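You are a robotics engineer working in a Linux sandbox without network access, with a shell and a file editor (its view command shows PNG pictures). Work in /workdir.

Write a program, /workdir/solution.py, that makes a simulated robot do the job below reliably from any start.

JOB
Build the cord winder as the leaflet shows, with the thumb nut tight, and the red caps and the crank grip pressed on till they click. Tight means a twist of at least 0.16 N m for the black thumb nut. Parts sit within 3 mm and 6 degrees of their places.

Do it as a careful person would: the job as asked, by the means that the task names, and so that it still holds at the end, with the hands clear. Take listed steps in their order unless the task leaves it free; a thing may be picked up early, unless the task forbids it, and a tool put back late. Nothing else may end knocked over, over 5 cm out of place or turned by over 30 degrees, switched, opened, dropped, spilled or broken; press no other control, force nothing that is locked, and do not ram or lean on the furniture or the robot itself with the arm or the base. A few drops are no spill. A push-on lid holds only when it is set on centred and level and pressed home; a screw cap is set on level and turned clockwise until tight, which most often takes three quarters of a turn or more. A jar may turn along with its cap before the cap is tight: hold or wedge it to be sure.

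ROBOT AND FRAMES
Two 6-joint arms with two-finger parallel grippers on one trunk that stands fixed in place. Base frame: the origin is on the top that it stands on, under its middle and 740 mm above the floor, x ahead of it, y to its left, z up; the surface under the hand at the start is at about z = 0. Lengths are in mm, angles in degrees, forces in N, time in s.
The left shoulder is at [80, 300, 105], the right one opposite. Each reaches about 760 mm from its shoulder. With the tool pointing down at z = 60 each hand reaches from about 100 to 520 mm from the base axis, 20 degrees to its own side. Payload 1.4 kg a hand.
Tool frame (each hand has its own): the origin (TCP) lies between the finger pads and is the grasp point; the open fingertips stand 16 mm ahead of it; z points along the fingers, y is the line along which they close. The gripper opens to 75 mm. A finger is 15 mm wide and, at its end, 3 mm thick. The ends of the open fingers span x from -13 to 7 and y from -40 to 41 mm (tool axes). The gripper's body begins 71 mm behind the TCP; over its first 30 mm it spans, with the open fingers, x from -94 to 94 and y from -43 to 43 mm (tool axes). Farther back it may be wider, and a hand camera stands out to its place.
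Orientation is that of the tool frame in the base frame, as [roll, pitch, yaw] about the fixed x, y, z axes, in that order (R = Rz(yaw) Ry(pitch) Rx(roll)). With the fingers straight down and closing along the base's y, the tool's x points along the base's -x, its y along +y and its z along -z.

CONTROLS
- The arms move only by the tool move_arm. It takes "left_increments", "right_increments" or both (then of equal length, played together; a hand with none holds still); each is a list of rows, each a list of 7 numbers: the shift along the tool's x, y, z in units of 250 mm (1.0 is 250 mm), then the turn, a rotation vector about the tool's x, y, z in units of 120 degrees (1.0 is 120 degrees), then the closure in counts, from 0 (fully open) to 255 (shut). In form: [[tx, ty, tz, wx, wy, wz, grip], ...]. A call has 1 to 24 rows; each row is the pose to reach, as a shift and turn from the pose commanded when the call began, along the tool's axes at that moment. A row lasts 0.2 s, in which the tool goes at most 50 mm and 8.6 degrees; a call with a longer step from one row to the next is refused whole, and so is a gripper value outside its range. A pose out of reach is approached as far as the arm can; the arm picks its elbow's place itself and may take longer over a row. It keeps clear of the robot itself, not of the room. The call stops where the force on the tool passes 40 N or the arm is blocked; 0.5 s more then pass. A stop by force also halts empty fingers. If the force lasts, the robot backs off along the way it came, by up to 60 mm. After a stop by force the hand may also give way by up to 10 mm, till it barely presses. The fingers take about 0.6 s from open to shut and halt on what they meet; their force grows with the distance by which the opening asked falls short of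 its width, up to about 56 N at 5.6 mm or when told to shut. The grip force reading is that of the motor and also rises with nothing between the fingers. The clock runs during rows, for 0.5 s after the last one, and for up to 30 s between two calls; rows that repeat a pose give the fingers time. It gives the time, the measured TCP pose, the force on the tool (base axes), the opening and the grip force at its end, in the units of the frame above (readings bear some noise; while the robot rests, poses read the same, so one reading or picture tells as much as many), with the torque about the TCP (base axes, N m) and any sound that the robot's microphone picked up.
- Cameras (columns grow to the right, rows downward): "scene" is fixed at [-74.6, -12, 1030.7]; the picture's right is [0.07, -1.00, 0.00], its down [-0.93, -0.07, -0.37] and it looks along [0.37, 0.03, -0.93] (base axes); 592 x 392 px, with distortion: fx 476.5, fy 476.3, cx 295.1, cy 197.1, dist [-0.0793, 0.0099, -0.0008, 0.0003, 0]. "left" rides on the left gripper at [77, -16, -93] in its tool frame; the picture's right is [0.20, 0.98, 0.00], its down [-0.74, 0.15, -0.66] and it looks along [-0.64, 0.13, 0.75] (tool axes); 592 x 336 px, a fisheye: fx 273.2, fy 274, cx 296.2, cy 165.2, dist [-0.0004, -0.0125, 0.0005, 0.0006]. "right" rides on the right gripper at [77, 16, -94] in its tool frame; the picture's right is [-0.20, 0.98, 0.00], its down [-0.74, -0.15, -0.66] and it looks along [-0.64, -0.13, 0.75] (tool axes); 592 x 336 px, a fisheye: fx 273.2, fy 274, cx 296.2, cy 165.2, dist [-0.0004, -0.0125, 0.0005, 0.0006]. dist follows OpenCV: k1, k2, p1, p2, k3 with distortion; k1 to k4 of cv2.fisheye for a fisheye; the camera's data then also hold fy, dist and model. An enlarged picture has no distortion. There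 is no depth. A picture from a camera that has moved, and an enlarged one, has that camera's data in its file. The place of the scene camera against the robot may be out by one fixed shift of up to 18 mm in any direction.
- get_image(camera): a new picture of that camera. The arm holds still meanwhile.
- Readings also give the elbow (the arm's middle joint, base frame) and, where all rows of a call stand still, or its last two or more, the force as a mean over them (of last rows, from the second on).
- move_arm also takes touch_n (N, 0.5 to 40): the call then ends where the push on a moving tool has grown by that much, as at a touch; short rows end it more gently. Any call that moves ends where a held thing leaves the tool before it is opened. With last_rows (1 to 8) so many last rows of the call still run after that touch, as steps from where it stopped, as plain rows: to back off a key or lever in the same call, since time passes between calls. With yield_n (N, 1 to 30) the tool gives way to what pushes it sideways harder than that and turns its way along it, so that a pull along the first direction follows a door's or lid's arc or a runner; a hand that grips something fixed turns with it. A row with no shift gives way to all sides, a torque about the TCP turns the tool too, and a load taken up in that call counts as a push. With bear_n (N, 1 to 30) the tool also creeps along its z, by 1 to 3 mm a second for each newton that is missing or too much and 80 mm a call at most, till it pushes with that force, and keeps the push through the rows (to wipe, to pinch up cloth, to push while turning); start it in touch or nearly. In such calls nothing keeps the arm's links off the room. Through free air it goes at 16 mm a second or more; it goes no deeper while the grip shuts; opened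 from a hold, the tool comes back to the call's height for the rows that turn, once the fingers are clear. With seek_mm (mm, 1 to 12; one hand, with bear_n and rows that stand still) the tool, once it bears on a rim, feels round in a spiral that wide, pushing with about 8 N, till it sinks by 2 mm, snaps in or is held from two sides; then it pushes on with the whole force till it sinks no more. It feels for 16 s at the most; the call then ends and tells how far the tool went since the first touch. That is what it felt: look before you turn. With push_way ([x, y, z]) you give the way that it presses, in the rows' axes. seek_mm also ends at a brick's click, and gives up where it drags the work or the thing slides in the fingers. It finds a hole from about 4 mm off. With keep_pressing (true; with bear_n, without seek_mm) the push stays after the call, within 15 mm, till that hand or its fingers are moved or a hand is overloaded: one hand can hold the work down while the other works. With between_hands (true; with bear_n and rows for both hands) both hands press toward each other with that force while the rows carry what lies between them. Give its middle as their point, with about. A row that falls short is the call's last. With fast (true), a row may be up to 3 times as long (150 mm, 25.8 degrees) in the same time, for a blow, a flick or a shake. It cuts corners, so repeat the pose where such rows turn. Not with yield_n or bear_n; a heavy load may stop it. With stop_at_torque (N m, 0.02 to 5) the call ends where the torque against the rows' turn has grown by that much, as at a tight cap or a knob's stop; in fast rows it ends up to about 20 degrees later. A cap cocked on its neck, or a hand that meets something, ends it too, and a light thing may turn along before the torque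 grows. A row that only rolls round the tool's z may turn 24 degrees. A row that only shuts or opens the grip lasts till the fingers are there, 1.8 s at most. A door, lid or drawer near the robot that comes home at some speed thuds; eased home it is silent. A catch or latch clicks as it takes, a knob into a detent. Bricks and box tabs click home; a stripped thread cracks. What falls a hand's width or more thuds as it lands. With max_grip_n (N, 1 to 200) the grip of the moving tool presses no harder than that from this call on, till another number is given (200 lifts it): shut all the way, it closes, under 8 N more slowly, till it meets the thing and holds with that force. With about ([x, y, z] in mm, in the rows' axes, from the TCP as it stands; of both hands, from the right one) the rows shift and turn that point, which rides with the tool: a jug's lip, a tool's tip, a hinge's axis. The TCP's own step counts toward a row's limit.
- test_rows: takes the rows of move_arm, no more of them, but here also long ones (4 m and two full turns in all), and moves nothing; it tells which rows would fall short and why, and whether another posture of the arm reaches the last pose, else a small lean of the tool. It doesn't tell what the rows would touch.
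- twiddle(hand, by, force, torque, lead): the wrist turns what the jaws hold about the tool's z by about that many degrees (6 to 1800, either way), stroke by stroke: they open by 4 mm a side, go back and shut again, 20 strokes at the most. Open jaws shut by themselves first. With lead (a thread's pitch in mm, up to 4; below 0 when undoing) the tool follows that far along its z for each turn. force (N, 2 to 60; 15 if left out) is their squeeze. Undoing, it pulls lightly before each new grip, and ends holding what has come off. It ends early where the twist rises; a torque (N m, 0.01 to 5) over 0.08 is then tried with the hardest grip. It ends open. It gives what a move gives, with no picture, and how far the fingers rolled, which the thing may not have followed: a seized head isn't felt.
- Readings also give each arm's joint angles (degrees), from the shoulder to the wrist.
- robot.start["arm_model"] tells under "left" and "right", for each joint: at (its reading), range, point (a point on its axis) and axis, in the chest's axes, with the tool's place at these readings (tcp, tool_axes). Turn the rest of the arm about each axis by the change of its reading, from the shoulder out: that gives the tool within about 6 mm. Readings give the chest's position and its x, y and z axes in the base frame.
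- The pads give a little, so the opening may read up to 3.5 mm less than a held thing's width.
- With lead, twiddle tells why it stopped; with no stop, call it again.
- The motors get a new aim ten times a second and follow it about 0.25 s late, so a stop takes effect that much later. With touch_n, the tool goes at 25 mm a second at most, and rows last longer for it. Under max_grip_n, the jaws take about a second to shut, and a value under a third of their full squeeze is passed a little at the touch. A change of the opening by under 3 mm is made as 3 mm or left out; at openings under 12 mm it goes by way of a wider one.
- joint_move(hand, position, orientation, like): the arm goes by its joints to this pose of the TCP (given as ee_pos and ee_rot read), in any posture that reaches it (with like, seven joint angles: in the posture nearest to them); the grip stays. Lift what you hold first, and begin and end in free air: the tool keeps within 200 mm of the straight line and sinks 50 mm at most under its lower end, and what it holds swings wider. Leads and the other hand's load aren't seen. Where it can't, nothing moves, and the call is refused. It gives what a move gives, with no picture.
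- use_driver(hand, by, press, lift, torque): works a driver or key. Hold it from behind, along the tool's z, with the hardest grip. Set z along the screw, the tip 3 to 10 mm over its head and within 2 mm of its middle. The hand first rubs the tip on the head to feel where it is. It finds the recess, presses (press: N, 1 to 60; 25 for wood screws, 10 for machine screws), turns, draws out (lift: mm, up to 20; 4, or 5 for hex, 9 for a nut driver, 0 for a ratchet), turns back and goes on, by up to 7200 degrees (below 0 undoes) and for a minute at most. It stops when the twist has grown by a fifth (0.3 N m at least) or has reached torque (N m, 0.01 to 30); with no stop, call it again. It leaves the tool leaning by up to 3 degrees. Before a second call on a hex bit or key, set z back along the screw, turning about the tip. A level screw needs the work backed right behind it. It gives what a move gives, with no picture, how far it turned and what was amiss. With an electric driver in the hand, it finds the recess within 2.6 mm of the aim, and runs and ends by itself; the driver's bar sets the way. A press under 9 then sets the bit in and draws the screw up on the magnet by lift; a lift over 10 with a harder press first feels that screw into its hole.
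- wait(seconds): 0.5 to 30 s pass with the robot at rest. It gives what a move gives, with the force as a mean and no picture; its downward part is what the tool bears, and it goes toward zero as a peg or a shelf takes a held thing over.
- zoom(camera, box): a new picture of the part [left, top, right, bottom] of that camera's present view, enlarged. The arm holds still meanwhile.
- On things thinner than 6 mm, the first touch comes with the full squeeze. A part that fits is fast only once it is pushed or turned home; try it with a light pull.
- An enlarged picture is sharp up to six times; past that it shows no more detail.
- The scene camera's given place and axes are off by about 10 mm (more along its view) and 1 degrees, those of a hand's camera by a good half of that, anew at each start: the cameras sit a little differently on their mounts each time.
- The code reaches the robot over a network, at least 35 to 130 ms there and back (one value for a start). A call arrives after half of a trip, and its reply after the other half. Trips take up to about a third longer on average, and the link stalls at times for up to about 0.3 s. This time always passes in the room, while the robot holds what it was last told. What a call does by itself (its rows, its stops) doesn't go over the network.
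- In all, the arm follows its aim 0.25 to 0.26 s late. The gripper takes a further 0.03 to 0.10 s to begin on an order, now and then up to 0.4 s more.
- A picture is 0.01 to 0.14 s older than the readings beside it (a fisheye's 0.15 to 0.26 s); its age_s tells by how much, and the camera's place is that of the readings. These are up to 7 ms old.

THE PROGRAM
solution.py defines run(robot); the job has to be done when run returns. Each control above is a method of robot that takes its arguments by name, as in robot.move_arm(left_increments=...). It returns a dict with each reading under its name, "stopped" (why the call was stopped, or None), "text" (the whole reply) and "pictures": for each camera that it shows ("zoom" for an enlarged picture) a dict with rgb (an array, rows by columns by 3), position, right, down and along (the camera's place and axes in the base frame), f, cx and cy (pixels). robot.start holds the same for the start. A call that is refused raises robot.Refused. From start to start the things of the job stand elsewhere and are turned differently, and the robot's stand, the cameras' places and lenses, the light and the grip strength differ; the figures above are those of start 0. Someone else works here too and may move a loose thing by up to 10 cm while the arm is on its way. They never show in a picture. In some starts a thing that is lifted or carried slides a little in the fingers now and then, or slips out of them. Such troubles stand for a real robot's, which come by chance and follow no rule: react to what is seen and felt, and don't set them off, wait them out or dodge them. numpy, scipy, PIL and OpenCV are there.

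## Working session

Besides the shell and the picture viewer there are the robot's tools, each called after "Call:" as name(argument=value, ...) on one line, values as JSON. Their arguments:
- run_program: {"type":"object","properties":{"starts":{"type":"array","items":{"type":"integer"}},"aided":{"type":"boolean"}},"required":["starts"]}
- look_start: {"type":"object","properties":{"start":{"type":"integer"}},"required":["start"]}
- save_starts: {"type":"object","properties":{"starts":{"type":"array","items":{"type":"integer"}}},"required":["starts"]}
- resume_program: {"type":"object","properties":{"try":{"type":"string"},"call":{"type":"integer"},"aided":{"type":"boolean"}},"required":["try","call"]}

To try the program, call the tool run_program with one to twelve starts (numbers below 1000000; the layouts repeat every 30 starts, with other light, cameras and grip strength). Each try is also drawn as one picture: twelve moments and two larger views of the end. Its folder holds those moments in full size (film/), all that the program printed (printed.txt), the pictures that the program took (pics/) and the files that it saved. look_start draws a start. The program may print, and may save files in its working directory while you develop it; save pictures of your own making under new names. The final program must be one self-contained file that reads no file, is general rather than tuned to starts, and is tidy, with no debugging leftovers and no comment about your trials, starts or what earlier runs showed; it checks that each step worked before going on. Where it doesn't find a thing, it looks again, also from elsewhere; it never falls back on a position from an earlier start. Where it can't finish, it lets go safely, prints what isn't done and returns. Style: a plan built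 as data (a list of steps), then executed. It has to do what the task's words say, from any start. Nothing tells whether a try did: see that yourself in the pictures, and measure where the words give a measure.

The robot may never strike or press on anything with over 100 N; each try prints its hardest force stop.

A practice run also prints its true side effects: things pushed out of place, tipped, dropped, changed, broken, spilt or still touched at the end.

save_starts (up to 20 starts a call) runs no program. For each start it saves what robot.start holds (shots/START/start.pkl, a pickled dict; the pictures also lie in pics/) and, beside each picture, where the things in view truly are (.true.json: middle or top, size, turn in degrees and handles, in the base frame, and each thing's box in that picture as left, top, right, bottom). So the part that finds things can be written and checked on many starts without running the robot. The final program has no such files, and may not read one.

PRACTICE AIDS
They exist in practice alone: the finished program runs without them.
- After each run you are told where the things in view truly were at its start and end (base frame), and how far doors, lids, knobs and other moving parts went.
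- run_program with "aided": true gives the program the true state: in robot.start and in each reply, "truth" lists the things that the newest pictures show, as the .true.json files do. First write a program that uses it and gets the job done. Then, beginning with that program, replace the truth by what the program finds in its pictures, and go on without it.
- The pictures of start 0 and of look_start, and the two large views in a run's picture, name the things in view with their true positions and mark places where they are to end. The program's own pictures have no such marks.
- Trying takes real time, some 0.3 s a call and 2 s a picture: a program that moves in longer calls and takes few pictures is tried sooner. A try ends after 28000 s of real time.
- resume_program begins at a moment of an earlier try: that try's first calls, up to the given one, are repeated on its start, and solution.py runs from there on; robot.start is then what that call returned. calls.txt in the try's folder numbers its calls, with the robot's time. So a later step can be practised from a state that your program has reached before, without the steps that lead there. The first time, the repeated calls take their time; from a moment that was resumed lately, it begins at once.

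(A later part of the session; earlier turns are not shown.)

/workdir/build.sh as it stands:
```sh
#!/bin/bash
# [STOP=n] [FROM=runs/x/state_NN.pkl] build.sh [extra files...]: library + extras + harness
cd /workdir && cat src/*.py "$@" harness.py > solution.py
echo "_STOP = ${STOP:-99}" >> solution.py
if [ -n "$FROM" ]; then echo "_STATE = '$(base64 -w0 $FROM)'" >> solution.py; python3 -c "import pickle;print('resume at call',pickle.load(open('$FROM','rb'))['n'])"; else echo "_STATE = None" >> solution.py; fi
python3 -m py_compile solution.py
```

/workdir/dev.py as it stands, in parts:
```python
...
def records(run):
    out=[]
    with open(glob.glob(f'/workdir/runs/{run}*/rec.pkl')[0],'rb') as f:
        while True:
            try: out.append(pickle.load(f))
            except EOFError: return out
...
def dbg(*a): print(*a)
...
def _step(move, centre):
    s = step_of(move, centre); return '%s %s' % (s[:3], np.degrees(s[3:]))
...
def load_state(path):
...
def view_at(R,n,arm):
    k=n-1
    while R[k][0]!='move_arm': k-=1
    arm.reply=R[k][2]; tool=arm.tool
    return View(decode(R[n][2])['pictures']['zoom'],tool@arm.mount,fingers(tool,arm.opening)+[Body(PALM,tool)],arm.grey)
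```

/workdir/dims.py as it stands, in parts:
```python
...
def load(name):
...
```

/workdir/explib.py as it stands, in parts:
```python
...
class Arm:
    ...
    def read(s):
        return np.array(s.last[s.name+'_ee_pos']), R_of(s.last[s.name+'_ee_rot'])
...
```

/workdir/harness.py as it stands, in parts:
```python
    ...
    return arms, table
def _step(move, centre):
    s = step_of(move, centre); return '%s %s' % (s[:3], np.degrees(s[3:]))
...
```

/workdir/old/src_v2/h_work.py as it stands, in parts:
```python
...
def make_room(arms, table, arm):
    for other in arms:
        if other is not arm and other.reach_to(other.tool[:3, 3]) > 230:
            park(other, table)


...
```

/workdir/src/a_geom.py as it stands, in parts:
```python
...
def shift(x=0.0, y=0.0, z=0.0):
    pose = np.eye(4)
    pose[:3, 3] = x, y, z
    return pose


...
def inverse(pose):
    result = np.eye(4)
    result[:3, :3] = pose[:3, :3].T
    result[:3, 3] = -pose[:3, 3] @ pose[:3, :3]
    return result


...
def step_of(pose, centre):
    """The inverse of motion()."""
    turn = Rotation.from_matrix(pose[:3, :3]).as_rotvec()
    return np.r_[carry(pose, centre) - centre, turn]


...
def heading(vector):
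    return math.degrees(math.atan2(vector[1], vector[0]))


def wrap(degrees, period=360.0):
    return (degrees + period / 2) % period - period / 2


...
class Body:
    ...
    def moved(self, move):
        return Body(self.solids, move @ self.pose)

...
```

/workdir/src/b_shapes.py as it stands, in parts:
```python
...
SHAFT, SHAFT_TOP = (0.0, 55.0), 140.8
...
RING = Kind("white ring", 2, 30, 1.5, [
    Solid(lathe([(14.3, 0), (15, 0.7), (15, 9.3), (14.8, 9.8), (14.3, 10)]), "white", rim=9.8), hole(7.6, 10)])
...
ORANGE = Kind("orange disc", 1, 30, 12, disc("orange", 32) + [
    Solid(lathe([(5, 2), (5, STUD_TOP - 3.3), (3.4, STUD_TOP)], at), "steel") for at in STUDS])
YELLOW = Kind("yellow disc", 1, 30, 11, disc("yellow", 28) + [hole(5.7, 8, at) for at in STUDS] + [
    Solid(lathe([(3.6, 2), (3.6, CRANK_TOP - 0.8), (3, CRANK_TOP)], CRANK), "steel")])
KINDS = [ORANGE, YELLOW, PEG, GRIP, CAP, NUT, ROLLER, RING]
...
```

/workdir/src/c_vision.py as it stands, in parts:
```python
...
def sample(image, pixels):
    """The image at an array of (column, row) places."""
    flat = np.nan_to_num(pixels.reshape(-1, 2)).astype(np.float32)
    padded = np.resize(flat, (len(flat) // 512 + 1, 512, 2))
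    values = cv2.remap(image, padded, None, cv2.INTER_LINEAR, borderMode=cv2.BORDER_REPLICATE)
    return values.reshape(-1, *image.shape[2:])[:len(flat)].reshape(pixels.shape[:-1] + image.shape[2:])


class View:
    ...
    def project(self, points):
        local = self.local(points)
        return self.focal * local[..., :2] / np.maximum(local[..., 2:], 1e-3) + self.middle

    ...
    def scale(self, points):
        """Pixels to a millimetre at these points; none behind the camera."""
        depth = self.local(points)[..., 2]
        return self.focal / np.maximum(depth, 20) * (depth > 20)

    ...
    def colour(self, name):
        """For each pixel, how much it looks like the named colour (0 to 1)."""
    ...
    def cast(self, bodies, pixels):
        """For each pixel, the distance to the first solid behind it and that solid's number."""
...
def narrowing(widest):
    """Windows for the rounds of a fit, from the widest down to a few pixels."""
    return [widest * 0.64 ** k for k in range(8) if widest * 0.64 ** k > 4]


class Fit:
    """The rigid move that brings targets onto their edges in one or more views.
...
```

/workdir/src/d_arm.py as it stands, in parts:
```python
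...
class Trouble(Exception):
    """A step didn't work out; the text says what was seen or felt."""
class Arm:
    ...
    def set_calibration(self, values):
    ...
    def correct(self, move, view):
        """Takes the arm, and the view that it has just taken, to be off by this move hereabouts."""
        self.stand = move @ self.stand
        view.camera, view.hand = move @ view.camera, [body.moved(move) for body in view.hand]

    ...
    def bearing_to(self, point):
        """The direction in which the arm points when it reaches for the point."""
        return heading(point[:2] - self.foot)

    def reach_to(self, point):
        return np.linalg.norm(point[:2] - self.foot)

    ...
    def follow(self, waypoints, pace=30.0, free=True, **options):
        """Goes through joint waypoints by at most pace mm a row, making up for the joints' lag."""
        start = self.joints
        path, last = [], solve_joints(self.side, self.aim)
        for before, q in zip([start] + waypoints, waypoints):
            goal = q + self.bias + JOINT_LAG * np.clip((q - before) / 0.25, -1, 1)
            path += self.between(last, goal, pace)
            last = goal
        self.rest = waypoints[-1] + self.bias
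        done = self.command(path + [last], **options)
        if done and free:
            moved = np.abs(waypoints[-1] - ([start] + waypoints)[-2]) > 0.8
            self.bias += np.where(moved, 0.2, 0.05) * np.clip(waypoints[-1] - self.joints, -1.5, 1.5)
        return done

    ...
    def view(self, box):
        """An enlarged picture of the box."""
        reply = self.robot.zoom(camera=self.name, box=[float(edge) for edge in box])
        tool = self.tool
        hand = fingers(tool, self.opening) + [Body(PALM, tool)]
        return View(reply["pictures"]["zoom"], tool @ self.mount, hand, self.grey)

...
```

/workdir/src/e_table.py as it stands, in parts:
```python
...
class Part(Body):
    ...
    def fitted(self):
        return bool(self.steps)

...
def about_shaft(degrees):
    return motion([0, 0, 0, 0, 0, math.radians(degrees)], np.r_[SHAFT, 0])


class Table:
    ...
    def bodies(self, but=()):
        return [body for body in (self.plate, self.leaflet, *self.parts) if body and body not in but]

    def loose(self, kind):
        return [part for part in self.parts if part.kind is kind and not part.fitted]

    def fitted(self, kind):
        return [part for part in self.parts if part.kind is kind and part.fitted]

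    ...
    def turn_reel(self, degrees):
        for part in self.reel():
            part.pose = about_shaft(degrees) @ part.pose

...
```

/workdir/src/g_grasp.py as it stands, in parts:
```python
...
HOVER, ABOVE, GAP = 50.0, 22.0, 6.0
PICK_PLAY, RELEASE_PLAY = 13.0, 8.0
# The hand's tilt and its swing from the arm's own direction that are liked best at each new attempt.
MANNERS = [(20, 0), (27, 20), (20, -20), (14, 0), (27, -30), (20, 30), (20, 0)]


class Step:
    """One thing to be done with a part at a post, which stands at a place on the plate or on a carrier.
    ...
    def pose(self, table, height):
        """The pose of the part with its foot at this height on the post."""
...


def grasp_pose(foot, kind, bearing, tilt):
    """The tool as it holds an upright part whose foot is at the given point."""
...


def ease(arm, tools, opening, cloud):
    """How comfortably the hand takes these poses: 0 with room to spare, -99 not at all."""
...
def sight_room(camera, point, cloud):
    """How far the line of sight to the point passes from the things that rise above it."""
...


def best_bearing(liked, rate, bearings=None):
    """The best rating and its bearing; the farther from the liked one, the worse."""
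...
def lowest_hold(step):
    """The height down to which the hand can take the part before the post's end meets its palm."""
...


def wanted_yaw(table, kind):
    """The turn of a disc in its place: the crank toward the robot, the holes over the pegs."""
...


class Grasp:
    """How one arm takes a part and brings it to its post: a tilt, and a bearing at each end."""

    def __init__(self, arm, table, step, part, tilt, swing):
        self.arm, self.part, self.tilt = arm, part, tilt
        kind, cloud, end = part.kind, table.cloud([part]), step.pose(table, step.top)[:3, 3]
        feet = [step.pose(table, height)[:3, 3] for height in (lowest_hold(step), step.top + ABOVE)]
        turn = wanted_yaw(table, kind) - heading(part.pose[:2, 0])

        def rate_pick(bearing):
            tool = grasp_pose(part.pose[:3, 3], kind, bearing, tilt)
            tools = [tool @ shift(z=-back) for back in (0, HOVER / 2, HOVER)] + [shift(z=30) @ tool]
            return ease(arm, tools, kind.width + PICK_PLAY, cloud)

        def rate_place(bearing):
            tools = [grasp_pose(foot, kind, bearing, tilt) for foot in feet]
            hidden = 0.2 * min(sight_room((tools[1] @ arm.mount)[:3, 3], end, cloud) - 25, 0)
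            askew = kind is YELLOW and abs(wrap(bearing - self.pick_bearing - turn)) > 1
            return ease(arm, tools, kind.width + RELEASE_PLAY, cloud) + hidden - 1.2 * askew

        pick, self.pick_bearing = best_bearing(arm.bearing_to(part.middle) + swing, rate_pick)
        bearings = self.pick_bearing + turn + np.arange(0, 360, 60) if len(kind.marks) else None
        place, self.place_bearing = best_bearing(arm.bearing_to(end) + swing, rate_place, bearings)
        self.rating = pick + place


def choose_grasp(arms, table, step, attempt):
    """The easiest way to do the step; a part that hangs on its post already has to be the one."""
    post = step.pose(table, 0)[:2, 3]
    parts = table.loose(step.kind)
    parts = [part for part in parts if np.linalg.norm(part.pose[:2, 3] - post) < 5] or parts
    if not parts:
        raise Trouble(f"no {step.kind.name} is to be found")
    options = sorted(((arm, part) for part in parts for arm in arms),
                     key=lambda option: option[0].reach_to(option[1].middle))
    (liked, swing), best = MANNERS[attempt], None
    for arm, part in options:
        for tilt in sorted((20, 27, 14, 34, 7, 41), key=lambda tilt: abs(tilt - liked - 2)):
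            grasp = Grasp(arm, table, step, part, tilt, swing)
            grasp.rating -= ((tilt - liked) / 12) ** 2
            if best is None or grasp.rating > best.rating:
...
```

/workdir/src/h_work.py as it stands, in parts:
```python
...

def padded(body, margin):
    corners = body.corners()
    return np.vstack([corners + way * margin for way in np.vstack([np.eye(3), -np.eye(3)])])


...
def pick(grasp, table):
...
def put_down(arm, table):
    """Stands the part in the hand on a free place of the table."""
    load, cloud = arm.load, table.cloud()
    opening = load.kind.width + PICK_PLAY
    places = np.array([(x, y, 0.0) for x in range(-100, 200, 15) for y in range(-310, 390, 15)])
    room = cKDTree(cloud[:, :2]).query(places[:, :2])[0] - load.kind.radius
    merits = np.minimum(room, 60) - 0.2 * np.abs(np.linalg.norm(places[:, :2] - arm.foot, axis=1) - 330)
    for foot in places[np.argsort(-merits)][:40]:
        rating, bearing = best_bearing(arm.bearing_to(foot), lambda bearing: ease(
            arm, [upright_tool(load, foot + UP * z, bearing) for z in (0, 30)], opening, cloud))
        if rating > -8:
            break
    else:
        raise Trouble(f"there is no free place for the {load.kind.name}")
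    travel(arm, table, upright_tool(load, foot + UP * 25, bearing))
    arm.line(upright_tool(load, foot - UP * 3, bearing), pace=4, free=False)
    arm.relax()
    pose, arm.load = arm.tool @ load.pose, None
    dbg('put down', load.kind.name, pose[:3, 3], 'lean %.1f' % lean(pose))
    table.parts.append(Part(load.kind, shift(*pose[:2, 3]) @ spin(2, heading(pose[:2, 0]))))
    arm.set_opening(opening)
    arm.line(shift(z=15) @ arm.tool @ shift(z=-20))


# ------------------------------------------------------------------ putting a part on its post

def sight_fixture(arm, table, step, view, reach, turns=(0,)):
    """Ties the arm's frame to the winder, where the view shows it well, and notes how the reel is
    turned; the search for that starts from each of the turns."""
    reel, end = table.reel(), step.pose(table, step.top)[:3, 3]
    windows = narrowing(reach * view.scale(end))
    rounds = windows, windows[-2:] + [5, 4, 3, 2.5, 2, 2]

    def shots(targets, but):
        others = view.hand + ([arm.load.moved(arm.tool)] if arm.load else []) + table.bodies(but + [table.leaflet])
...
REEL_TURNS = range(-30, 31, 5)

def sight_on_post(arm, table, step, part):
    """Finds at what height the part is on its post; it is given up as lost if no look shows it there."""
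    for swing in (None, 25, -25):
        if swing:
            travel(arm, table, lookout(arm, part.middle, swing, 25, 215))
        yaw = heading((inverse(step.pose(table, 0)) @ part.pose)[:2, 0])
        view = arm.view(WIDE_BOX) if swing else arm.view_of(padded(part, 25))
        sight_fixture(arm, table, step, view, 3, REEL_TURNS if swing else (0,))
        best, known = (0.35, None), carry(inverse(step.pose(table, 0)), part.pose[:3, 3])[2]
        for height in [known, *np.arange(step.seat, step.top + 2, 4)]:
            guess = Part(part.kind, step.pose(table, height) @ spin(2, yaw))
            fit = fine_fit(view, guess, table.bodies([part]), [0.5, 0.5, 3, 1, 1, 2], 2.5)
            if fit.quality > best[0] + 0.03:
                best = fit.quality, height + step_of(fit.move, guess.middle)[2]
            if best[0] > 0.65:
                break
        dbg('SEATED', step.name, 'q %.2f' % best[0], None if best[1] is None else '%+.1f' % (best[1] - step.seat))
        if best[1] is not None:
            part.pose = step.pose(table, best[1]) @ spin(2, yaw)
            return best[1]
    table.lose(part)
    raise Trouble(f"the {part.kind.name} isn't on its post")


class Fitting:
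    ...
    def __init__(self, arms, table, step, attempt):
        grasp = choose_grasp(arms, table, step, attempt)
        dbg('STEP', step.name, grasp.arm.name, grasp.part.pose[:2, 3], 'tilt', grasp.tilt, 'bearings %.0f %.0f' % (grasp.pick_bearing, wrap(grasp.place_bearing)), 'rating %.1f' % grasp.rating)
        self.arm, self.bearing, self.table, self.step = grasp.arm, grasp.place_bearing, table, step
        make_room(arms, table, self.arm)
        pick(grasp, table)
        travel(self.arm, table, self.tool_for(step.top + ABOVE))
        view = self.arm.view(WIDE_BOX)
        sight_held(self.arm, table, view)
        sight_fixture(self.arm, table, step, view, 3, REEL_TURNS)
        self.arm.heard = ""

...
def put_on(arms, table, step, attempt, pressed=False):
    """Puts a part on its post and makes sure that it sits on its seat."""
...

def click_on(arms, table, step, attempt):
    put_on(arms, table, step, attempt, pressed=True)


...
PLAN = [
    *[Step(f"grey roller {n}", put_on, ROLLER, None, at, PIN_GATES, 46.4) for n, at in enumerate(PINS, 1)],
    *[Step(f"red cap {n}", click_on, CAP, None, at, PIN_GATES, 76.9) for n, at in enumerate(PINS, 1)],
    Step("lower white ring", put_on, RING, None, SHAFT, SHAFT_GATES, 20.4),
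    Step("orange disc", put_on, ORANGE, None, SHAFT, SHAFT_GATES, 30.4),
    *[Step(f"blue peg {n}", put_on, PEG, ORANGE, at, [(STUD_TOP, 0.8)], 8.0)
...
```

View /workdir/tmp/a.png

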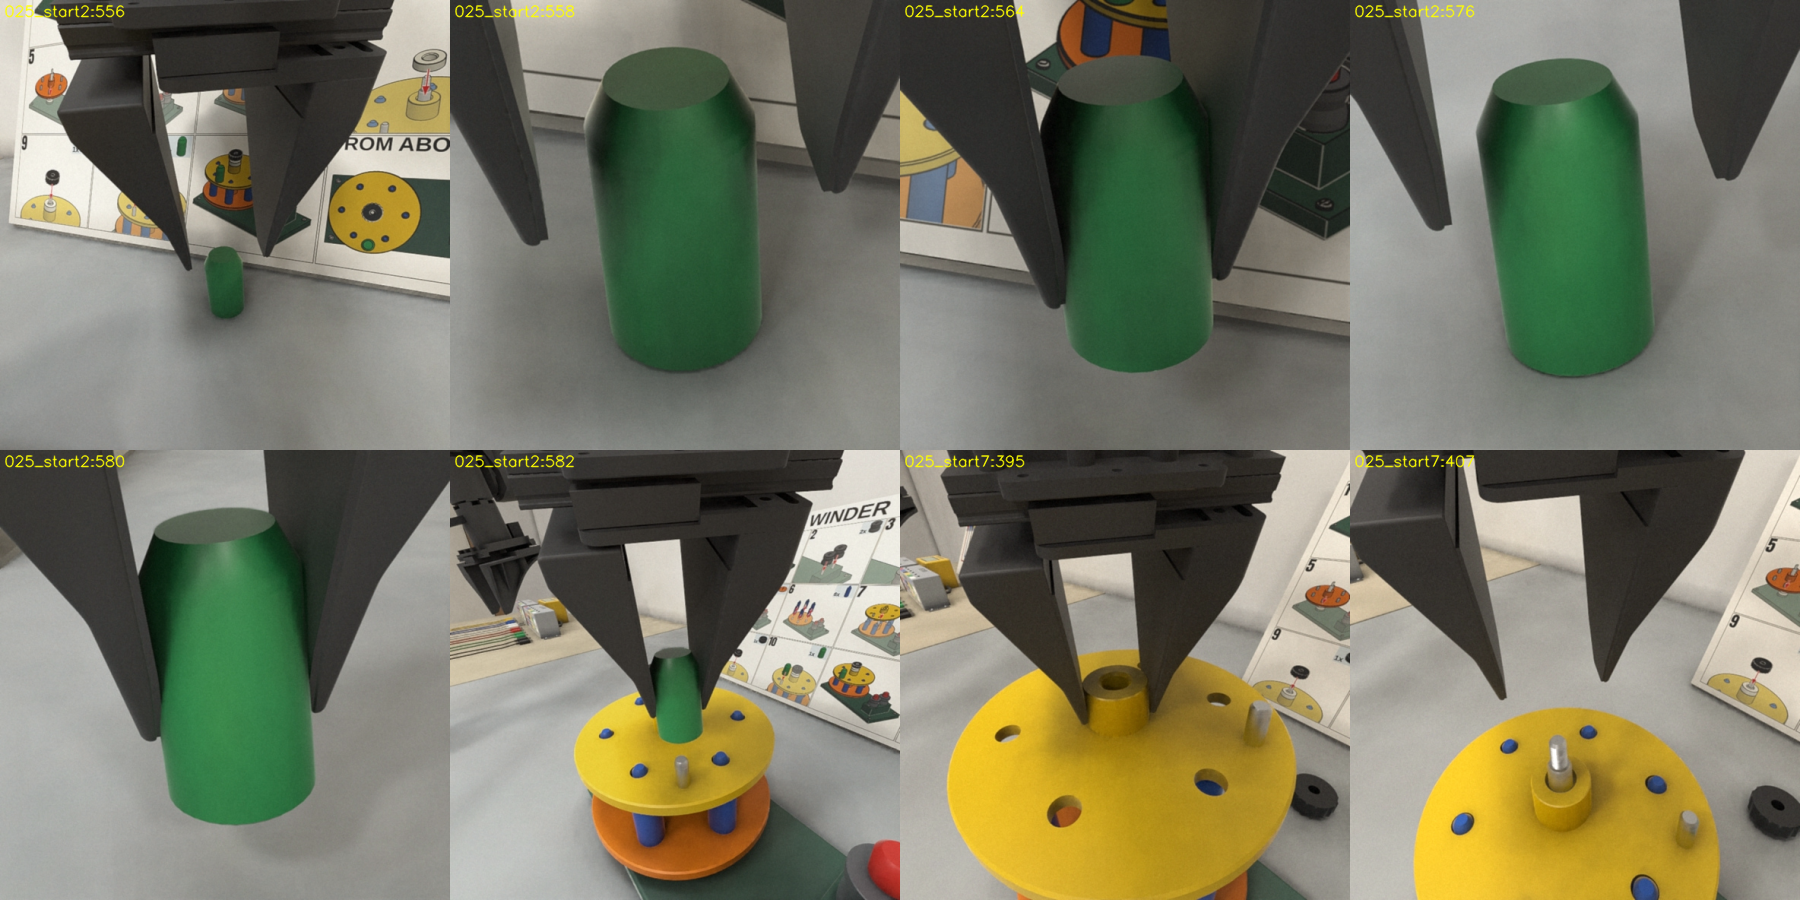

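```bash
cd /workdir && cat > t11.py <<'E'
exec(open('/workdir/dev.py').read())
arms,table=load_state('runs/025_start7/state_13.pkl')
table.parts=[p for p in table.parts if p.fitted]
cloud=table.cloud()
for kind in (RING,):
  for r in (95,105,115,125):
    for a in (-40,-20,0,20,40,60,90):
        foot=np.r_[np.array(SHAFT)+r*np.array([math.cos(math.radians(a)),math.sin(math.radians(a))]),0]
        res=[]
        for arm in arms:
            for tilt in (34,20,7,0,-7,-14,-21):
                def rate(b):
                    tool=grasp_pose(foot,kind,b,tilt)
                    return ease(arm,[tool@shift(z=-k) for k in (0,25,50)]+[shift(z=30)@tool],kind.width+PICK_PLAY,cloud)
                v,b=best_bearing(arm.bearing_to(foot),rate)
                if v>-40: res.append((round(v,1),arm.name[0],tilt,int(wrap(b-arm.bearing_to(foot)))))
        print(r,a,sorted(res)[::-1][:4])
E
time python3 t11.py
```

```text
95 -40 []
95 -20 [(np.float64(-11.1), 'r', 0, -70)]
95 0 []
95 20 [(np.float64(-15.2), 'l', -21, 90)]
95 40 []
95 60 []
95 90 [(np.float64(-13.4), 'l', -21, 100), (np.float64(-13.8), 'l', -14, 100)]
105 -40 []
105 -20 [(np.float64(-6.9), 'r', -7, -90), (np.float64(-7.2), 'r', -14, -100), (np.float64(-7.7), 'r', -21, -100), (np.float64(-12.6), 'r', 0, -90)]
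105 0 [(np.float64(-10.8), 'l', -21, 100), (np.float64(-11.8), 'r', -21, -100)]
105 20 [(np.float64(-6.9), 'l', -21, 100), (np.float64(-9.8), 'l', -14, 100)]
105 40 []
105 60 [(np.float64(-10.9), 'l', -21, 100), (np.float64(-12.5), 'l', -14, 90)]
105 90 [(np.float64(-8.0), 'l', -21, 80), (np.float64(-10.9), 'l', -14, 70), (np.float64(-15.0), 'r', -21, 100)]
115 -40 [(np.float64(-9.2), 'r', 0, -30), (np.float64(-13.4), 'r', -7, -70)]
115 -20 [(np.float64(-4.9), 'r', -7, -100), (np.float64(-4.9), 'r', -14, -100), (np.float64(-4.9), 'r', -21, -100), (np.float64(-11.5), 'r', 0, -90)]
115 0 [(np.float64(-6.5), 'l', -21, 100), (np.float64(-8.8), 'l', -14, 100)]
115 20 [(np.float64(-4.9), 'l', -14, 100), (np.float64(-4.9), 'l', -21, 100), (np.float64(-6.7), 'l', -7, 100), (np.float64(-10.7), 'l', 0, 100)]
115 40 [(np.float64(-8.8), 'l', -21, 90), (np.float64(-11.5), 'l', -14, 90)]
115 60 [(np.float64(-4.9), 'l', -21, 100), (np.float64(-6.3), 'l', 34, -90), (np.float64(-11.2), 'l', -14, 70)]
115 90 [(np.float64(-3.9), 'l', -21, 70), (np.float64(-5.2), 'l', 34, -50), (np.float64(-9.7), 'l', -14, 60)]
125 -40 [(np.float64(-6.7), 'r', -7, -80), (np.float64(-8.7), 'r', 34, 30), (np.float64(-8.8), 'r', 0, -70), (np.float64(-8.9), 'r', -14, -90)]
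125 -20 [(np.float64(-4.9), 'r', -14, -100), (np.float64(-4.9), 'r', -21, -100), (np.float64(-5.3), 'r', -7, -100), (np.float64(-6.3), 'r', 0, -100)]
125 0 [(np.float64(-8.1), 'l', 20, -50), (np.float64(-8.3), 'r', 20, 50), (np.float64(-8.7), 'r', 34, 50), (np.float64(-9.5), 'l', 34, -50)]
125 20 [(np.float64(-4.9), 'l', -7, 100), (np.float64(-4.9), 'l', -14, 100), (np.float64(-4.9), 'l', -21, 100), (np.float64(-5.3), 'l', 0, 100)]
125 40 [(np.float64(-4.0), 'l', -21, 90), (np.float64(-5.6), 'l', 34, -90), (np.float64(-7.0), 'l', 20, -20), (np.float64(-7.0), 'l', 7, -20)]
125 60 [(np.float64(-2.4), 'l', 34, -70), (np.float64(-3.2), 'l', -21, 80), (np.float64(-6.8), 'l', 20, 0), (np.float64(-6.8), 'l', 7, 0)]
125 90 [(np.float64(-0.8), 'l', 34, -40), (np.float64(-1.2), 'l', -14, 50), (np.float64(-3.1), 'l', -21, 70), (np.float64(-4.9), 'l', -7, 50)]
real	1m10.448s
user	1m26.274s
sys	0m0.066s
```

```bash
cd /workdir && cp -r src old/src_v3 && python3 - <<'E'
import re
p='src/h_work.py'; s=open(p).read()
a=s.index('def sight_fixture('); b=s.index('def sight_on_post(')
s=s[:a]+'''def rough_turn(view, reel, others):
    """By how many degrees the reel has turned, going by where its colours lie in the view."""
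    corners = view.project(np.vstack([part.corners() for part in reel]))
    low, high = np.maximum(corners.min(0), 0), np.minimum(corners.max(0), view.size)
    pitch = 1.4 * view.scale(reel[-1].middle)
    pixels = np.stack(np.meshgrid(*[np.arange(a, b, pitch) for a, b in zip(low, high)]), -1).reshape(-1, 2)
    before = view.cast(others, pixels)[0]
    levels = {part.kind.colour: sample(view.colour(part.kind.colour), pixels) for part in reel}
    rest = 1 - np.max(list(levels.values()), axis=0)
    table = np.array([levels.get(solid.colour, rest) for part in reel for solid in part.solids] + [rest])

    def agreement(turn):
        reach, owner = view.cast([part.moved(about_shaft(turn)) for part in reel], pixels)
        return table[np.where(reach < before, owner, -1), np.arange(len(pixels))].sum() - 0.4 * abs(turn)

    rough = max(range(-28, 29, 4), key=agreement)
    return max(range(rough - 2, rough + 3), key=agreement)


def sight_fixture(arm, table, step, view, reach):
    """Ties the arm's frame to the winder, where the view shows it well, and notes how the reel is turned."""
    reel, end = table.reel(), step.pose(table, step.top)[:3, 3]
    windows = narrowing(reach * view.scale(end))
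    rounds = windows, windows[-2:] + [5, 4, 3, 2.5, 2, 2]
    frame = [table.plate] + [part for part in table.parts if part.fitted and part not in reel]
    pieces = [Body([solid], part.pose) for part in reel for solid in part.solids]
    still = [piece for piece in pieces if np.linalg.norm(piece.corners().mean(0)[:2] - SHAFT) < 5]

    def others(but):
        return view.hand + ([arm.load.moved(arm.tool)] if arm.load else []) + table.bodies(but + [table.leaflet])

    fit = Fit([(view, frame + still, others(frame + reel) + [piece for piece in pieces if piece not in still])],
              end, reach * np.array([1, 1, 1, 0.15, 0.15, 0.15]), *rounds)
    dbg('fixture', 'q %.2f n %d' % (fit.quality, fit.count), _step(fit.move, end))
    if fit.quality < 0.4 or fit.count < 40:
        return
    arm.correct(inverse(fit.move), view)
    if reel:
        rough = rough_turn(view, reel, others(reel))
        table.turn_reel(rough)
        axis, play = np.r_[SHAFT, end[2]], 0.4 if step.carrier else 0.01
        fit = Fit([(view, reel, others(reel))], axis, [play, play, play, play, play, 1.5], *rounds)
        turn = math.degrees(step_of(fit.move, axis)[5])
        dbg('   reel q %.2f' % fit.quality, _step(fit.move, axis), 'rough', rough)
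        table.turn_reel(turn)
        arm.correct(about_shaft(turn) @ inverse(fit.move), view)


'''+s[b:]
s=s.replace('sight_fixture(arm, table, step, view, 3, REEL_TURNS if swing else (0,))','sight_fixture(arm, table, step, view, 3)')
s=s.replace('sight_fixture(self.arm, table, step, view, 3, REEL_TURNS)','sight_fixture(self.arm, table, step, view, 3)')
open(p,'w').write(s)
E
cat > t12.py <<'E'
exec(open('/workdir/dev.py').read())
run='025_start5'; R=records(run)
for st,n in ((8,249),(8,261),(8,263),(9,351),(7,241)):
    arms,table=load_state(f'runs/{run}/state_{st:02d}.pkl'); arm=arms[0]; arm.set_calibration(arm.calibration)
    v=view_at(R,n,arm); t=time.time()
    sight_fixture(arm,table,PLAN[st],v,3); print(n,heading(table.fitted(ORANGE)[0].pose[:2,0]),time.time()-t)
E
python3 t12.py
```

```text
fixture q 0.59 n 667 [-1.73 -0.59 -0.65] [-0.8  -0.27 -0.13]
   reel q 0.74 [0.02 0.11 1.8 ] [ 1.11  0.25 -0.2 ] rough -9
249 -0.32048175795822087 0.6059045791625977
fixture q 0.71 n 433 [-1.48 -0.94  0.89] [-0.01 -0.21 -0.25]
   reel q 0.78 [-0.06  0.16  0.56] [0.41 0.14 0.02] rough -9
261 -0.09655301968706047 0.8611056804656982
fixture q 0.69 n 412 [-1.47 -1.04  0.66] [-0.11 -0.32 -0.2 ]
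   reel q 0.63 [-0.05  0.15  0.89] [0.36 0.46 0.07] rough -9
263 -0.04863227972983108 0.6042146682739258
fixture q 0.63 n 306 [-0.32 -1.38 -0.61] [-0.61 -0.69 -0.39]
   reel q 0.51 [-0.58  0.31  1.38] [ 0.49  0.48 -0.41] rough -13
351 -4.377047507734499 0.43688225746154785
fixture q 0.78 n 470 [-2.21 -1.38  1.29] [-0.11 -0.02 -0.07]
   reel q 0.84 [-0.12  0.07  0.28] [0.17 0.18 0.57] rough -1
241 -0.08973120347109075 0.668795108795166
```

```bash
cd /workdir && cat > t13.py <<'E'
exec(open('/workdir/dev.py').read())
run='025_start5'; R=records(run)
arms,table=load_state(f'runs/{run}/state_08.pkl'); arm=arms[0]
print([ (p.kind.name,p.pose[:3,3]) for p in table.reel()], heading(table.fitted(ORANGE)[0].pose[:2,0]))
for n in range(242,250):
    if R[n][0]=='move_arm':
        arm.reply=R[n][2]; print(n,arm.tool[:3,3],arm.joints,arm.opening,R[n][2]['left_force'],len(R[n][1]['left_increments']))
E
python3 t13.py
```

```text
[('orange disc', array([ 0. , 55. , 30.4])), ('blue peg', array([48.51, 36.27, 38.4 ])), ('blue peg', array([ 8.03,  3.62, 38.4 ]))] 8.882296708361094
242 [ -3.01   3.86 104.47] [ 51.77  30.58  70.4   58.52  84.45 -13.22] 18.9 [3.6, -3.7, 2.5] 5
244 [-2.9   3.43 91.91] [ 51.81  32.27  70.4   58.38  84.45 -13.22] 18.9 [-1.3, 2.6, 0.3] 7
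245 [-3.27  3.26 81.67] [ 52.04  30.72  75.33  53.54  84.91 -13.16] 18.9 [4.1, -3.3, 2.4] 2
246 [-3.17  3.36 81.47] [ 52.02  30.72  75.38  53.5   84.9  -13.18] 18.9 [0.4, 0.1, 0.9] 2
247 [-3.17  3.56 82.18] [ 51.98  30.8   75.08  53.84  84.81 -13.23] 27.7 [-1.9, 2.3, -1.3] 2
248 [ -3.06   3.5  118.37] [ 51.93  30.96  66.65  61.91  84.85 -13.25] 27.7 [-2.1, 3.3, -1.6] 6
```

```bash
cd /workdir && python3 - <<'E'
import pickle,glob,numpy as np
np.set_printoptions(precision=2,suppress=True,linewidth=200)
B=[]
for f in sorted(glob.glob('runs/025_start*/state_*.pkl')):
    S=pickle.load(open(f,'rb'))
    b=np.array([a['bias'] for a in S['arms']]); B.append(b)
    if np.abs(b).max()>1.3: print(f,b)
B=np.array(B); print(B.mean(0),B.std(0))
E
for s in 0 1 2 3 7 8; do echo $s $(grep -c BLOCKED runs/025_start$s/out.txt) $(grep BLOCKED runs/025_start$s/out.txt | awk '{print $4 $5 $6 $7}' | tr '\n' ' '); done; grep -h 'pressed\|SEATED green' runs/025_start[0239]/out.txt | tail -32 | cut -c1-120
```

```text
runs/025_start9/state_04.pkl [[-0.05  0.3  -0.01 -3.02  0.18 -0.05]
 [ 0.03 -0.01 -0.17  0.03 -0.01 -0.  ]]
[[ 0.01 -0.04 -0.17 -0.01 -0.    0.02]
 [ 0.02 -0.02 -0.15 -0.02  0.03  0.03]] [[0.09 0.16 0.17 0.3  0.06 0.08]
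 [0.07 0.14 0.13 0.1  0.06 0.07]]
0 17 lowerwhitering126.7 lowerwhitering126.7 lowerwhitering126.7 lowerwhitering126.7 lowerwhitering126.7 lowerwhitering126.7 lowerwhitering126.7 bluepeg123.5 yellowdisc126.7[-0.38 upperwhitering126.7 upperwhitering126.7 upperwhitering126.7 upperwhitering126.7 upperwhitering126.7 upperwhitering126.7 upperwhitering126.7 thumbnutonthe
1 19 redcap286.2 lowerwhitering126.7 orangedisc126.7[-0.45 bluepeg123.5 bluepeg223.5 bluepeg323.5 yellowdisc126.7[-0.02 upperwhitering126.7 upperwhitering126.7 upperwhitering126.7 upperwhitering126.7 upperwhitering126.7 upperwhitering126.7 upperwhitering126.7 thumbnutonthe thumbnutonthe thumbnutonthe thumbnutonthe thumbnutonthe
2 12 lowerwhitering126.7 orangedisc126.7[ bluepeg123.5 bluepeg223.5 yellowdisc140.8[ yellowdisc126.7[-0.78 upperwhitering126.7 upperwhitering126.7 upperwhitering126.7 upperwhitering126.7 upperwhitering126.7 upperwhitering126.7
3 16 lowerwhitering126.7 lowerwhitering126.7 lowerwhitering126.7 lowerwhitering126.7 lowerwhitering126.7 lowerwhitering126.7 orangedisc126.7[-1.2 bluepeg123.5 bluepeg223.5 upperwhitering126.7 upperwhitering126.7 upperwhitering126.7 upperwhitering126.7 upperwhitering126.7 upperwhitering126.7 upperwhitering126.7
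7 5 lowerwhitering140.8 lowerwhitering126.7 orangedisc126.7[-0.46 bluepeg123.5 yellowdisc140.8[-0.45
8 14 lowerwhitering126.7 lowerwhitering126.7 lowerwhitering126.7 lowerwhitering126.7 lowerwhitering126.7 lowerwhitering126.7 lowerwhitering126.7 orangedisc140.8[ orangedisc126.7[-0.45 bluepeg123.5 bluepeg223.5 bluepeg323.5 yellowdisc126.7[-0.88 thumbnutonthe
[600 905] SEATED green crank grip q 0.84 -0.6
[116 138] pressed 8 -0.1 [-0.98  0.33] F [0.7, -0.8, 8.6] lean 0.2
[117 139] pressed 12 -0.6 [-0.88 -0.17] F [0.9, -0.1, 12.8] lean 0.2
[118 141] pressed 16 -1.4 [-1.69  0.28] F [-0.9, -0.6, 15.7] lean 0.1
[119 142] pressed 20 -2.7 [-2.   -0.54] F [-0.1, -0.5, 18.4] lean 0.2
[142 171] pressed 8 +0.3 [-1.57  0.59] F [-2.9, -2.1, 10.6] lean 0.1
[143 173] pressed 12 -0.2 [-1.87  0.06] F [-0.8, 0.0, 12.5] lean 0.0
[144 174] pressed 16 -4.2 [-3.87 -0.03] F [-1.4, -0.4, 14.5] lean 0.7
[597 919] pressed 8 -1.3 [-1.26 -1.59] F [-0.4, 0.5, 6.6] lean 0.0
[598 920] pressed 12 -2.3 [-1.94 -1.23] F [-0.5, -0.9, 10.1] lean 0.2
[599 922] pressed 16 -3.1 [-1.4  -1.65] F [-0.5, -1.4, 13.3] lean 0.3
[603 926] SEATED green crank grip q 0.87 -0.2
[128 155] pressed 8 -0.5 [-0.13 -1.26] F [-1.3, 0.0, 6.4] lean 0.2
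[129 156] pressed 12 -0.8 [-0.71 -0.66] F [-2.3, -0.7, 10.9] lean 0.2
[130 158] pressed 16 -2.3 [-1.42 -0.93] F [-2.0, -2.3, 14.2] lean 0.4
[164 198] pressed 8 -0.3 [-0.46 -0.22] F [-1.0, -0.4, 8.9] lean 0.1
[165 199] pressed 12 -0.7 [-0.68 -0.45] F [-2.3, -1.5, 10.3] lean 0.1
[166 201] pressed 16 -1.9 [-0.99 -0.84] F [0.2, -0.8, 16.0] lean 0.5
[619 958] pressed 8 -0.8 [-0.42 -0.93] F [-0.3, -0.8, 7.0] lean 0.1
[620 959] pressed 12 -2.1 [-0.97 -0.72] F [-1.2, -2.2, 9.0] lean 0.2
[621 960] pressed 16 -3.0 [-0.96 -0.22] F [-0.2, -1.6, 11.9] lean 0.2
[625 965] SEATED green crank grip q 0.85 -0.4
[125 154] pressed 8 +0.1 [-0.56 -0.1 ] F [-0.6, -0.6, 8.1] lean 0.4
[126 156] pressed 12 -0.3 [-0.88 -0.13] F [0.2, -0.5, 11.2] lean 0.3
[127 157] pressed 16 -1.6 [-0.88 -0.6 ] F [-1.6, 0.0, 13.9] lean 0.2
[149 186] pressed 8 +0.7 [-0.53 -0.27] F [-0.7, 0.2, 8.8] lean 0.2
[150 188] pressed 12 +0.2 [-0.7  -0.45] F [-1.6, -0.3, 13.0] lean 0.1
[151 189] pressed 16 -0.9 [-1.45 -0.6 ] F [-0.3, -0.9, 16.6] lean 0.3
[723 1070] pressed 8 -1.6 [-0.63 -0.99] F [-0.4, -0.4, 6.4] lean 0.1
[724 1071] pressed 12 -2.3 [-0.76 -0.31] F [0.1, 0.4, 10.4] lean 0.1
[725 1072] pressed 16 -3.8 [-0.7  -0.89] F [0.6, 0.8, 12.6] lean 0.3
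[729 1076] SEATED green crank grip q 0.91 -0.7
```

```bash
cd /workdir && python3 - <<'E'
p='src/d_arm.py'; s=open(p).read()
s=s.replace('''            self.bias += np.where(moved, 0.2, 0.05) * np.clip(waypoints[-1] - self.joints, -1.5, 1.5)
''','''            error = np.clip(waypoints[-1] - self.joints, -1.5, 1.5)
            self.bias = np.clip(self.bias + np.where(moved, 0.2, 0.05) * error, -0.7, 0.7)
''')
open(p,'w').write(s)

p='src/g_grasp.py'; s=open(p).read()
a=s.index('class Grasp:')
s=s[:a]+'''class Grasp:
    """How one arm takes a part and, for a step, brings it to its post: a tilt, and a bearing at each end."""

    def __init__(self, arm, table, part, step, tilt, swing):
        self.arm, self.part, self.tilt, self.cloud = arm, part, tilt, table.cloud([part])
        self.rating, self.pick_bearing = best_bearing(arm.bearing_to(part.middle) + swing, self.rate_pick)
        if step and self.rating > -99:
            turn = wanted_yaw(table, part.kind) - heading(part.pose[:2, 0])
            bearings = self.pick_bearing + turn + np.arange(0, 360, 60) if len(part.kind.marks) else None
            rating, self.place_bearing = best_bearing(
                arm.bearing_to(step.pose(table, 0)[:3, 3]) + swing,
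                lambda bearing: self.rate_place(table, step, bearing, turn), bearings)
            self.rating += rating

    def rate_pick(self, bearing):
        tool = grasp_pose(self.part.pose[:3, 3], self.part.kind, bearing, self.tilt)
        tools = [tool @ shift(z=-back) for back in (0, HOVER / 2, HOVER)] + [shift(z=30) @ tool]
        return ease(self.arm, tools, self.part.kind.width + PICK_PLAY, self.cloud)

    def rate_place(self, table, step, bearing, turn):
        tools = [grasp_pose(step.pose(table, height)[:3, 3], step.kind, bearing, self.tilt)
                 for height in (lowest_hold(step), step.top + ABOVE)]
        room = sight_room((tools[1] @ self.arm.mount)[:3, 3], step.pose(table, step.top)[:3, 3], self.cloud)
        askew = step.kind is YELLOW and abs(wrap(bearing - self.pick_bearing - turn)) > 1
        return ease(self.arm, tools, step.kind.width + RELEASE_PLAY, self.cloud) + 0.2 * min(room - 25, 0) - 1.2 * askew


def choose_grasp(arms, table, parts, step, attempt):
    """The easiest way to take one of the parts, for the step or just to set it aside; None if there is none."""
    options = sorted(((arm, part) for part in parts for arm in arms),
                     key=lambda option: option[0].reach_to(option[1].middle))
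    (liked, swing), best = MANNERS[attempt], None
    for arm, part in options:
        for tilt in sorted(TILTS if step else TILTS + BACKWARD_TILTS, key=lambda tilt: abs(tilt - liked - 2)):
            grasp = Grasp(arm, table, part, step, tilt, swing)
            grasp.rating -= ((tilt - liked) / 12) ** 2
            if best is None or grasp.rating > best.rating:
                best = grasp
            if best.rating > -2.5:
                return best
    return best if best and best.rating > -45 else None
'''
s=s.replace('''MANNERS = [(20, 0), (27, 20), (20, -20), (14, 0), (27, -30), (20, 30), (20, 0)]
''','''MANNERS = [(20, 0), (27, 20), (20, -20), (14, 0), (27, -30), (20, 30), (20, 0)]
TILTS, BACKWARD_TILTS = (7, 14, 20, 27, 34, 41), (0, -7, -14, -21)
''')
open(p,'w').write(s)

p='src/h_work.py'; s=open(p).read()
s=s.replace('''    places = np.array([(x, y, 0.0) for x in range(-100, 200, 15) for y in range(-310, 390, 15)])
''','''    places = np.array([(x, y, 0.0) for x in range(-100, 200, 15) for y in range(-310, 390, 15)
                       if math.dist((x, y), SHAFT) > REEL_SPACE + 15])
''')
s=s.replace('''# ------------------------------------------------------------------ putting a part on its post
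''','''def set_aside(arms, table, parts, attempt):
    """Moves one of the parts to a place where it is easy to take."""
    grasp = choose_grasp(arms, table, parts, None, attempt)
    if not grasp:
        raise Trouble(f"no hand can take the {parts[0].kind.name}")
    dbg('ASIDE', grasp.part.kind.name, grasp.arm.name, grasp.part.pose[:2, 3], 'tilt', grasp.tilt, 'rating %.1f' % grasp.rating)
    make_room(arms, table, grasp.arm)
    pick(grasp, table)
    put_down(grasp.arm, table)


def from_shaft(part):
    return math.dist(part.pose[:2, 3], SHAFT)


def candidates(table, step):
    """The parts to choose from: one that hangs on the post already, else one that crowds the shaft, else all."""
    parts = table.loose(step.kind)
    if not parts:
        raise Trouble(f"no {step.kind.name} is to be found")
    hanging = [part for part in parts if math.dist(part.pose[:2, 3], step.pose(table, 0)[:2, 3]) < 5]
    return hanging or [part for part in parts if from_shaft(part) < REEL_SPACE] or parts


# ------------------------------------------------------------------ putting a part on its post
''')
s=s.replace('''        grasp = choose_grasp(arms, table, step, attempt)
''','''        grasp = choose_grasp(arms, table, candidates(table, step), step, attempt)
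        if not grasp:
            set_aside(arms, table, candidates(table, step), attempt)
            raise Trouble(f"a {step.kind.name} had to be moved to get a good hold of it")
''')
s=s.replace('''def click_on(arms, table, step, attempt):''','''def clear_and_put_on(arms, table, step, attempt):
    """First moves the small parts that would be hard to get at beside the reel."""
    for part in [part for part in table.parts if not part.fitted and not len(part.kind.marks)]:
        if from_shaft(part) < REEL_SPACE:
            set_aside(arms, table, [part], attempt)
    put_on(arms, table, step, attempt)


def click_on(arms, table, step, attempt):''')
s=s.replace('Step("orange disc", put_on,','Step("orange disc", clear_and_put_on,')
s=s.replace('''def padded(body, margin):''','''# How far from the shaft a part has to stand for a hand to get at it once the reel is there.
REEL_SPACE = 130.0


def padded(body, margin):''')
open(p,'w').write(s)

p='harness.py'; s=open(p).read()
s=s.replace('''def _step(move, centre):''','''_events = open('events.pkl', 'wb')
def _event(what, arm, table, view, **more):
    _pk.dump(dict(what=what, n=view.n, arm=arm.name, stand=arm.stand, calibration=arm.calibration, mount=arm.mount, grey=arm.grey, camera=view.camera,
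                  load=arm.load and (KINDS.index(arm.load.kind), arm.load.pose, arm.load.merit), leaflet=table.leaflet.pose if table.leaflet else None,
                  parts=[(KINDS.index(p.kind), p.pose, [PLAN.index(t) for t in p.steps]) for p in table.parts], **more), _events); _events.flush()
_held, _fixture = sight_held, sight_fixture
def sight_held(arm, table, view, *a):
    _event('held', arm, table, view); return _held(arm, table, view, *a)
def sight_fixture(arm, table, step, view, reach, *a):
    _event('fixture', arm, table, view, step=PLAN.index(step), reach=reach); return _fixture(arm, table, step, view, reach, *a)
def _step(move, centre):''')
open(p,'w').write(s)
E
./build.sh; rm -rf runs/00[1-9]_* runs/01[2-9]_* runs/02[0-2]_*; grep -h 'PLUNGE.*ring.*126.7.*BLOCKED' runs/025_start[0138]/out.txt | cut -c1-110 | awk 'NR%3==0' | head -20
```

```text
[171 204] PLUNGE lower white ring 126.7 [-0.43  0.21  1.51] F [-3.2, -2.1, 2.7] BLOCKED
[182 216] PLUNGE lower white ring 126.7 [-0.19  0.43  1.41] F [-3.3, -3.1, 4.5] BLOCKED
[426 538] PLUNGE upper white ring 126.7 [0.14 0.69 1.51] F [-0.4, 1.5, 5.6] BLOCKED
[441 558] PLUNGE upper white ring 126.7 [-0.03  0.14  1.57] F [-3.3, 3.8, 3.5] BLOCKED
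[184 220] PLUNGE lower white ring 126.7 [-1.44  1.32 -1.09] F [0.1, 0.1, 2.2] BLOCKED
[405 525] PLUNGE upper white ring 126.7 [-0.98  0.79  2.27] F [-3.3, -3.0, 2.9] BLOCKED
[422 547] PLUNGE upper white ring 126.7 [ 0.39 -0.27  2.2 ] F [-4.8, -4.5, 3.5] BLOCKED
[189 230] PLUNGE lower white ring 126.7 [-0.33  0.43  1.06] F [-1.4, -1.1, 4.9] BLOCKED
[208 251] PLUNGE lower white ring 126.7 [-0.36  0.52  1.33] F [-2.9, -4.0, 2.9] BLOCKED
[443 583] PLUNGE upper white ring 126.7 [-0.46 -0.62  1.42] F [-2.4, 2.5, 3.7] BLOCKED
[462 608] PLUNGE upper white ring 126.7 [-0.98 -0.43  1.4 ] F [-3.5, 4.1, 2.3] BLOCKED
[171 210] PLUNGE lower white ring 126.7 [1.58 0.99 1.63] F [0.6, 0.1, 4.5] BLOCKED
[176 217] PLUNGE lower white ring 126.7 [1.18 0.62 1.33] F [-0.8, 1.7, 3.4] BLOCKED
[187 230] PLUNGE lower white ring 126.7 [-1.61  1.52 -2.17] F [1.1, -0.6, 1.4] BLOCKED
```

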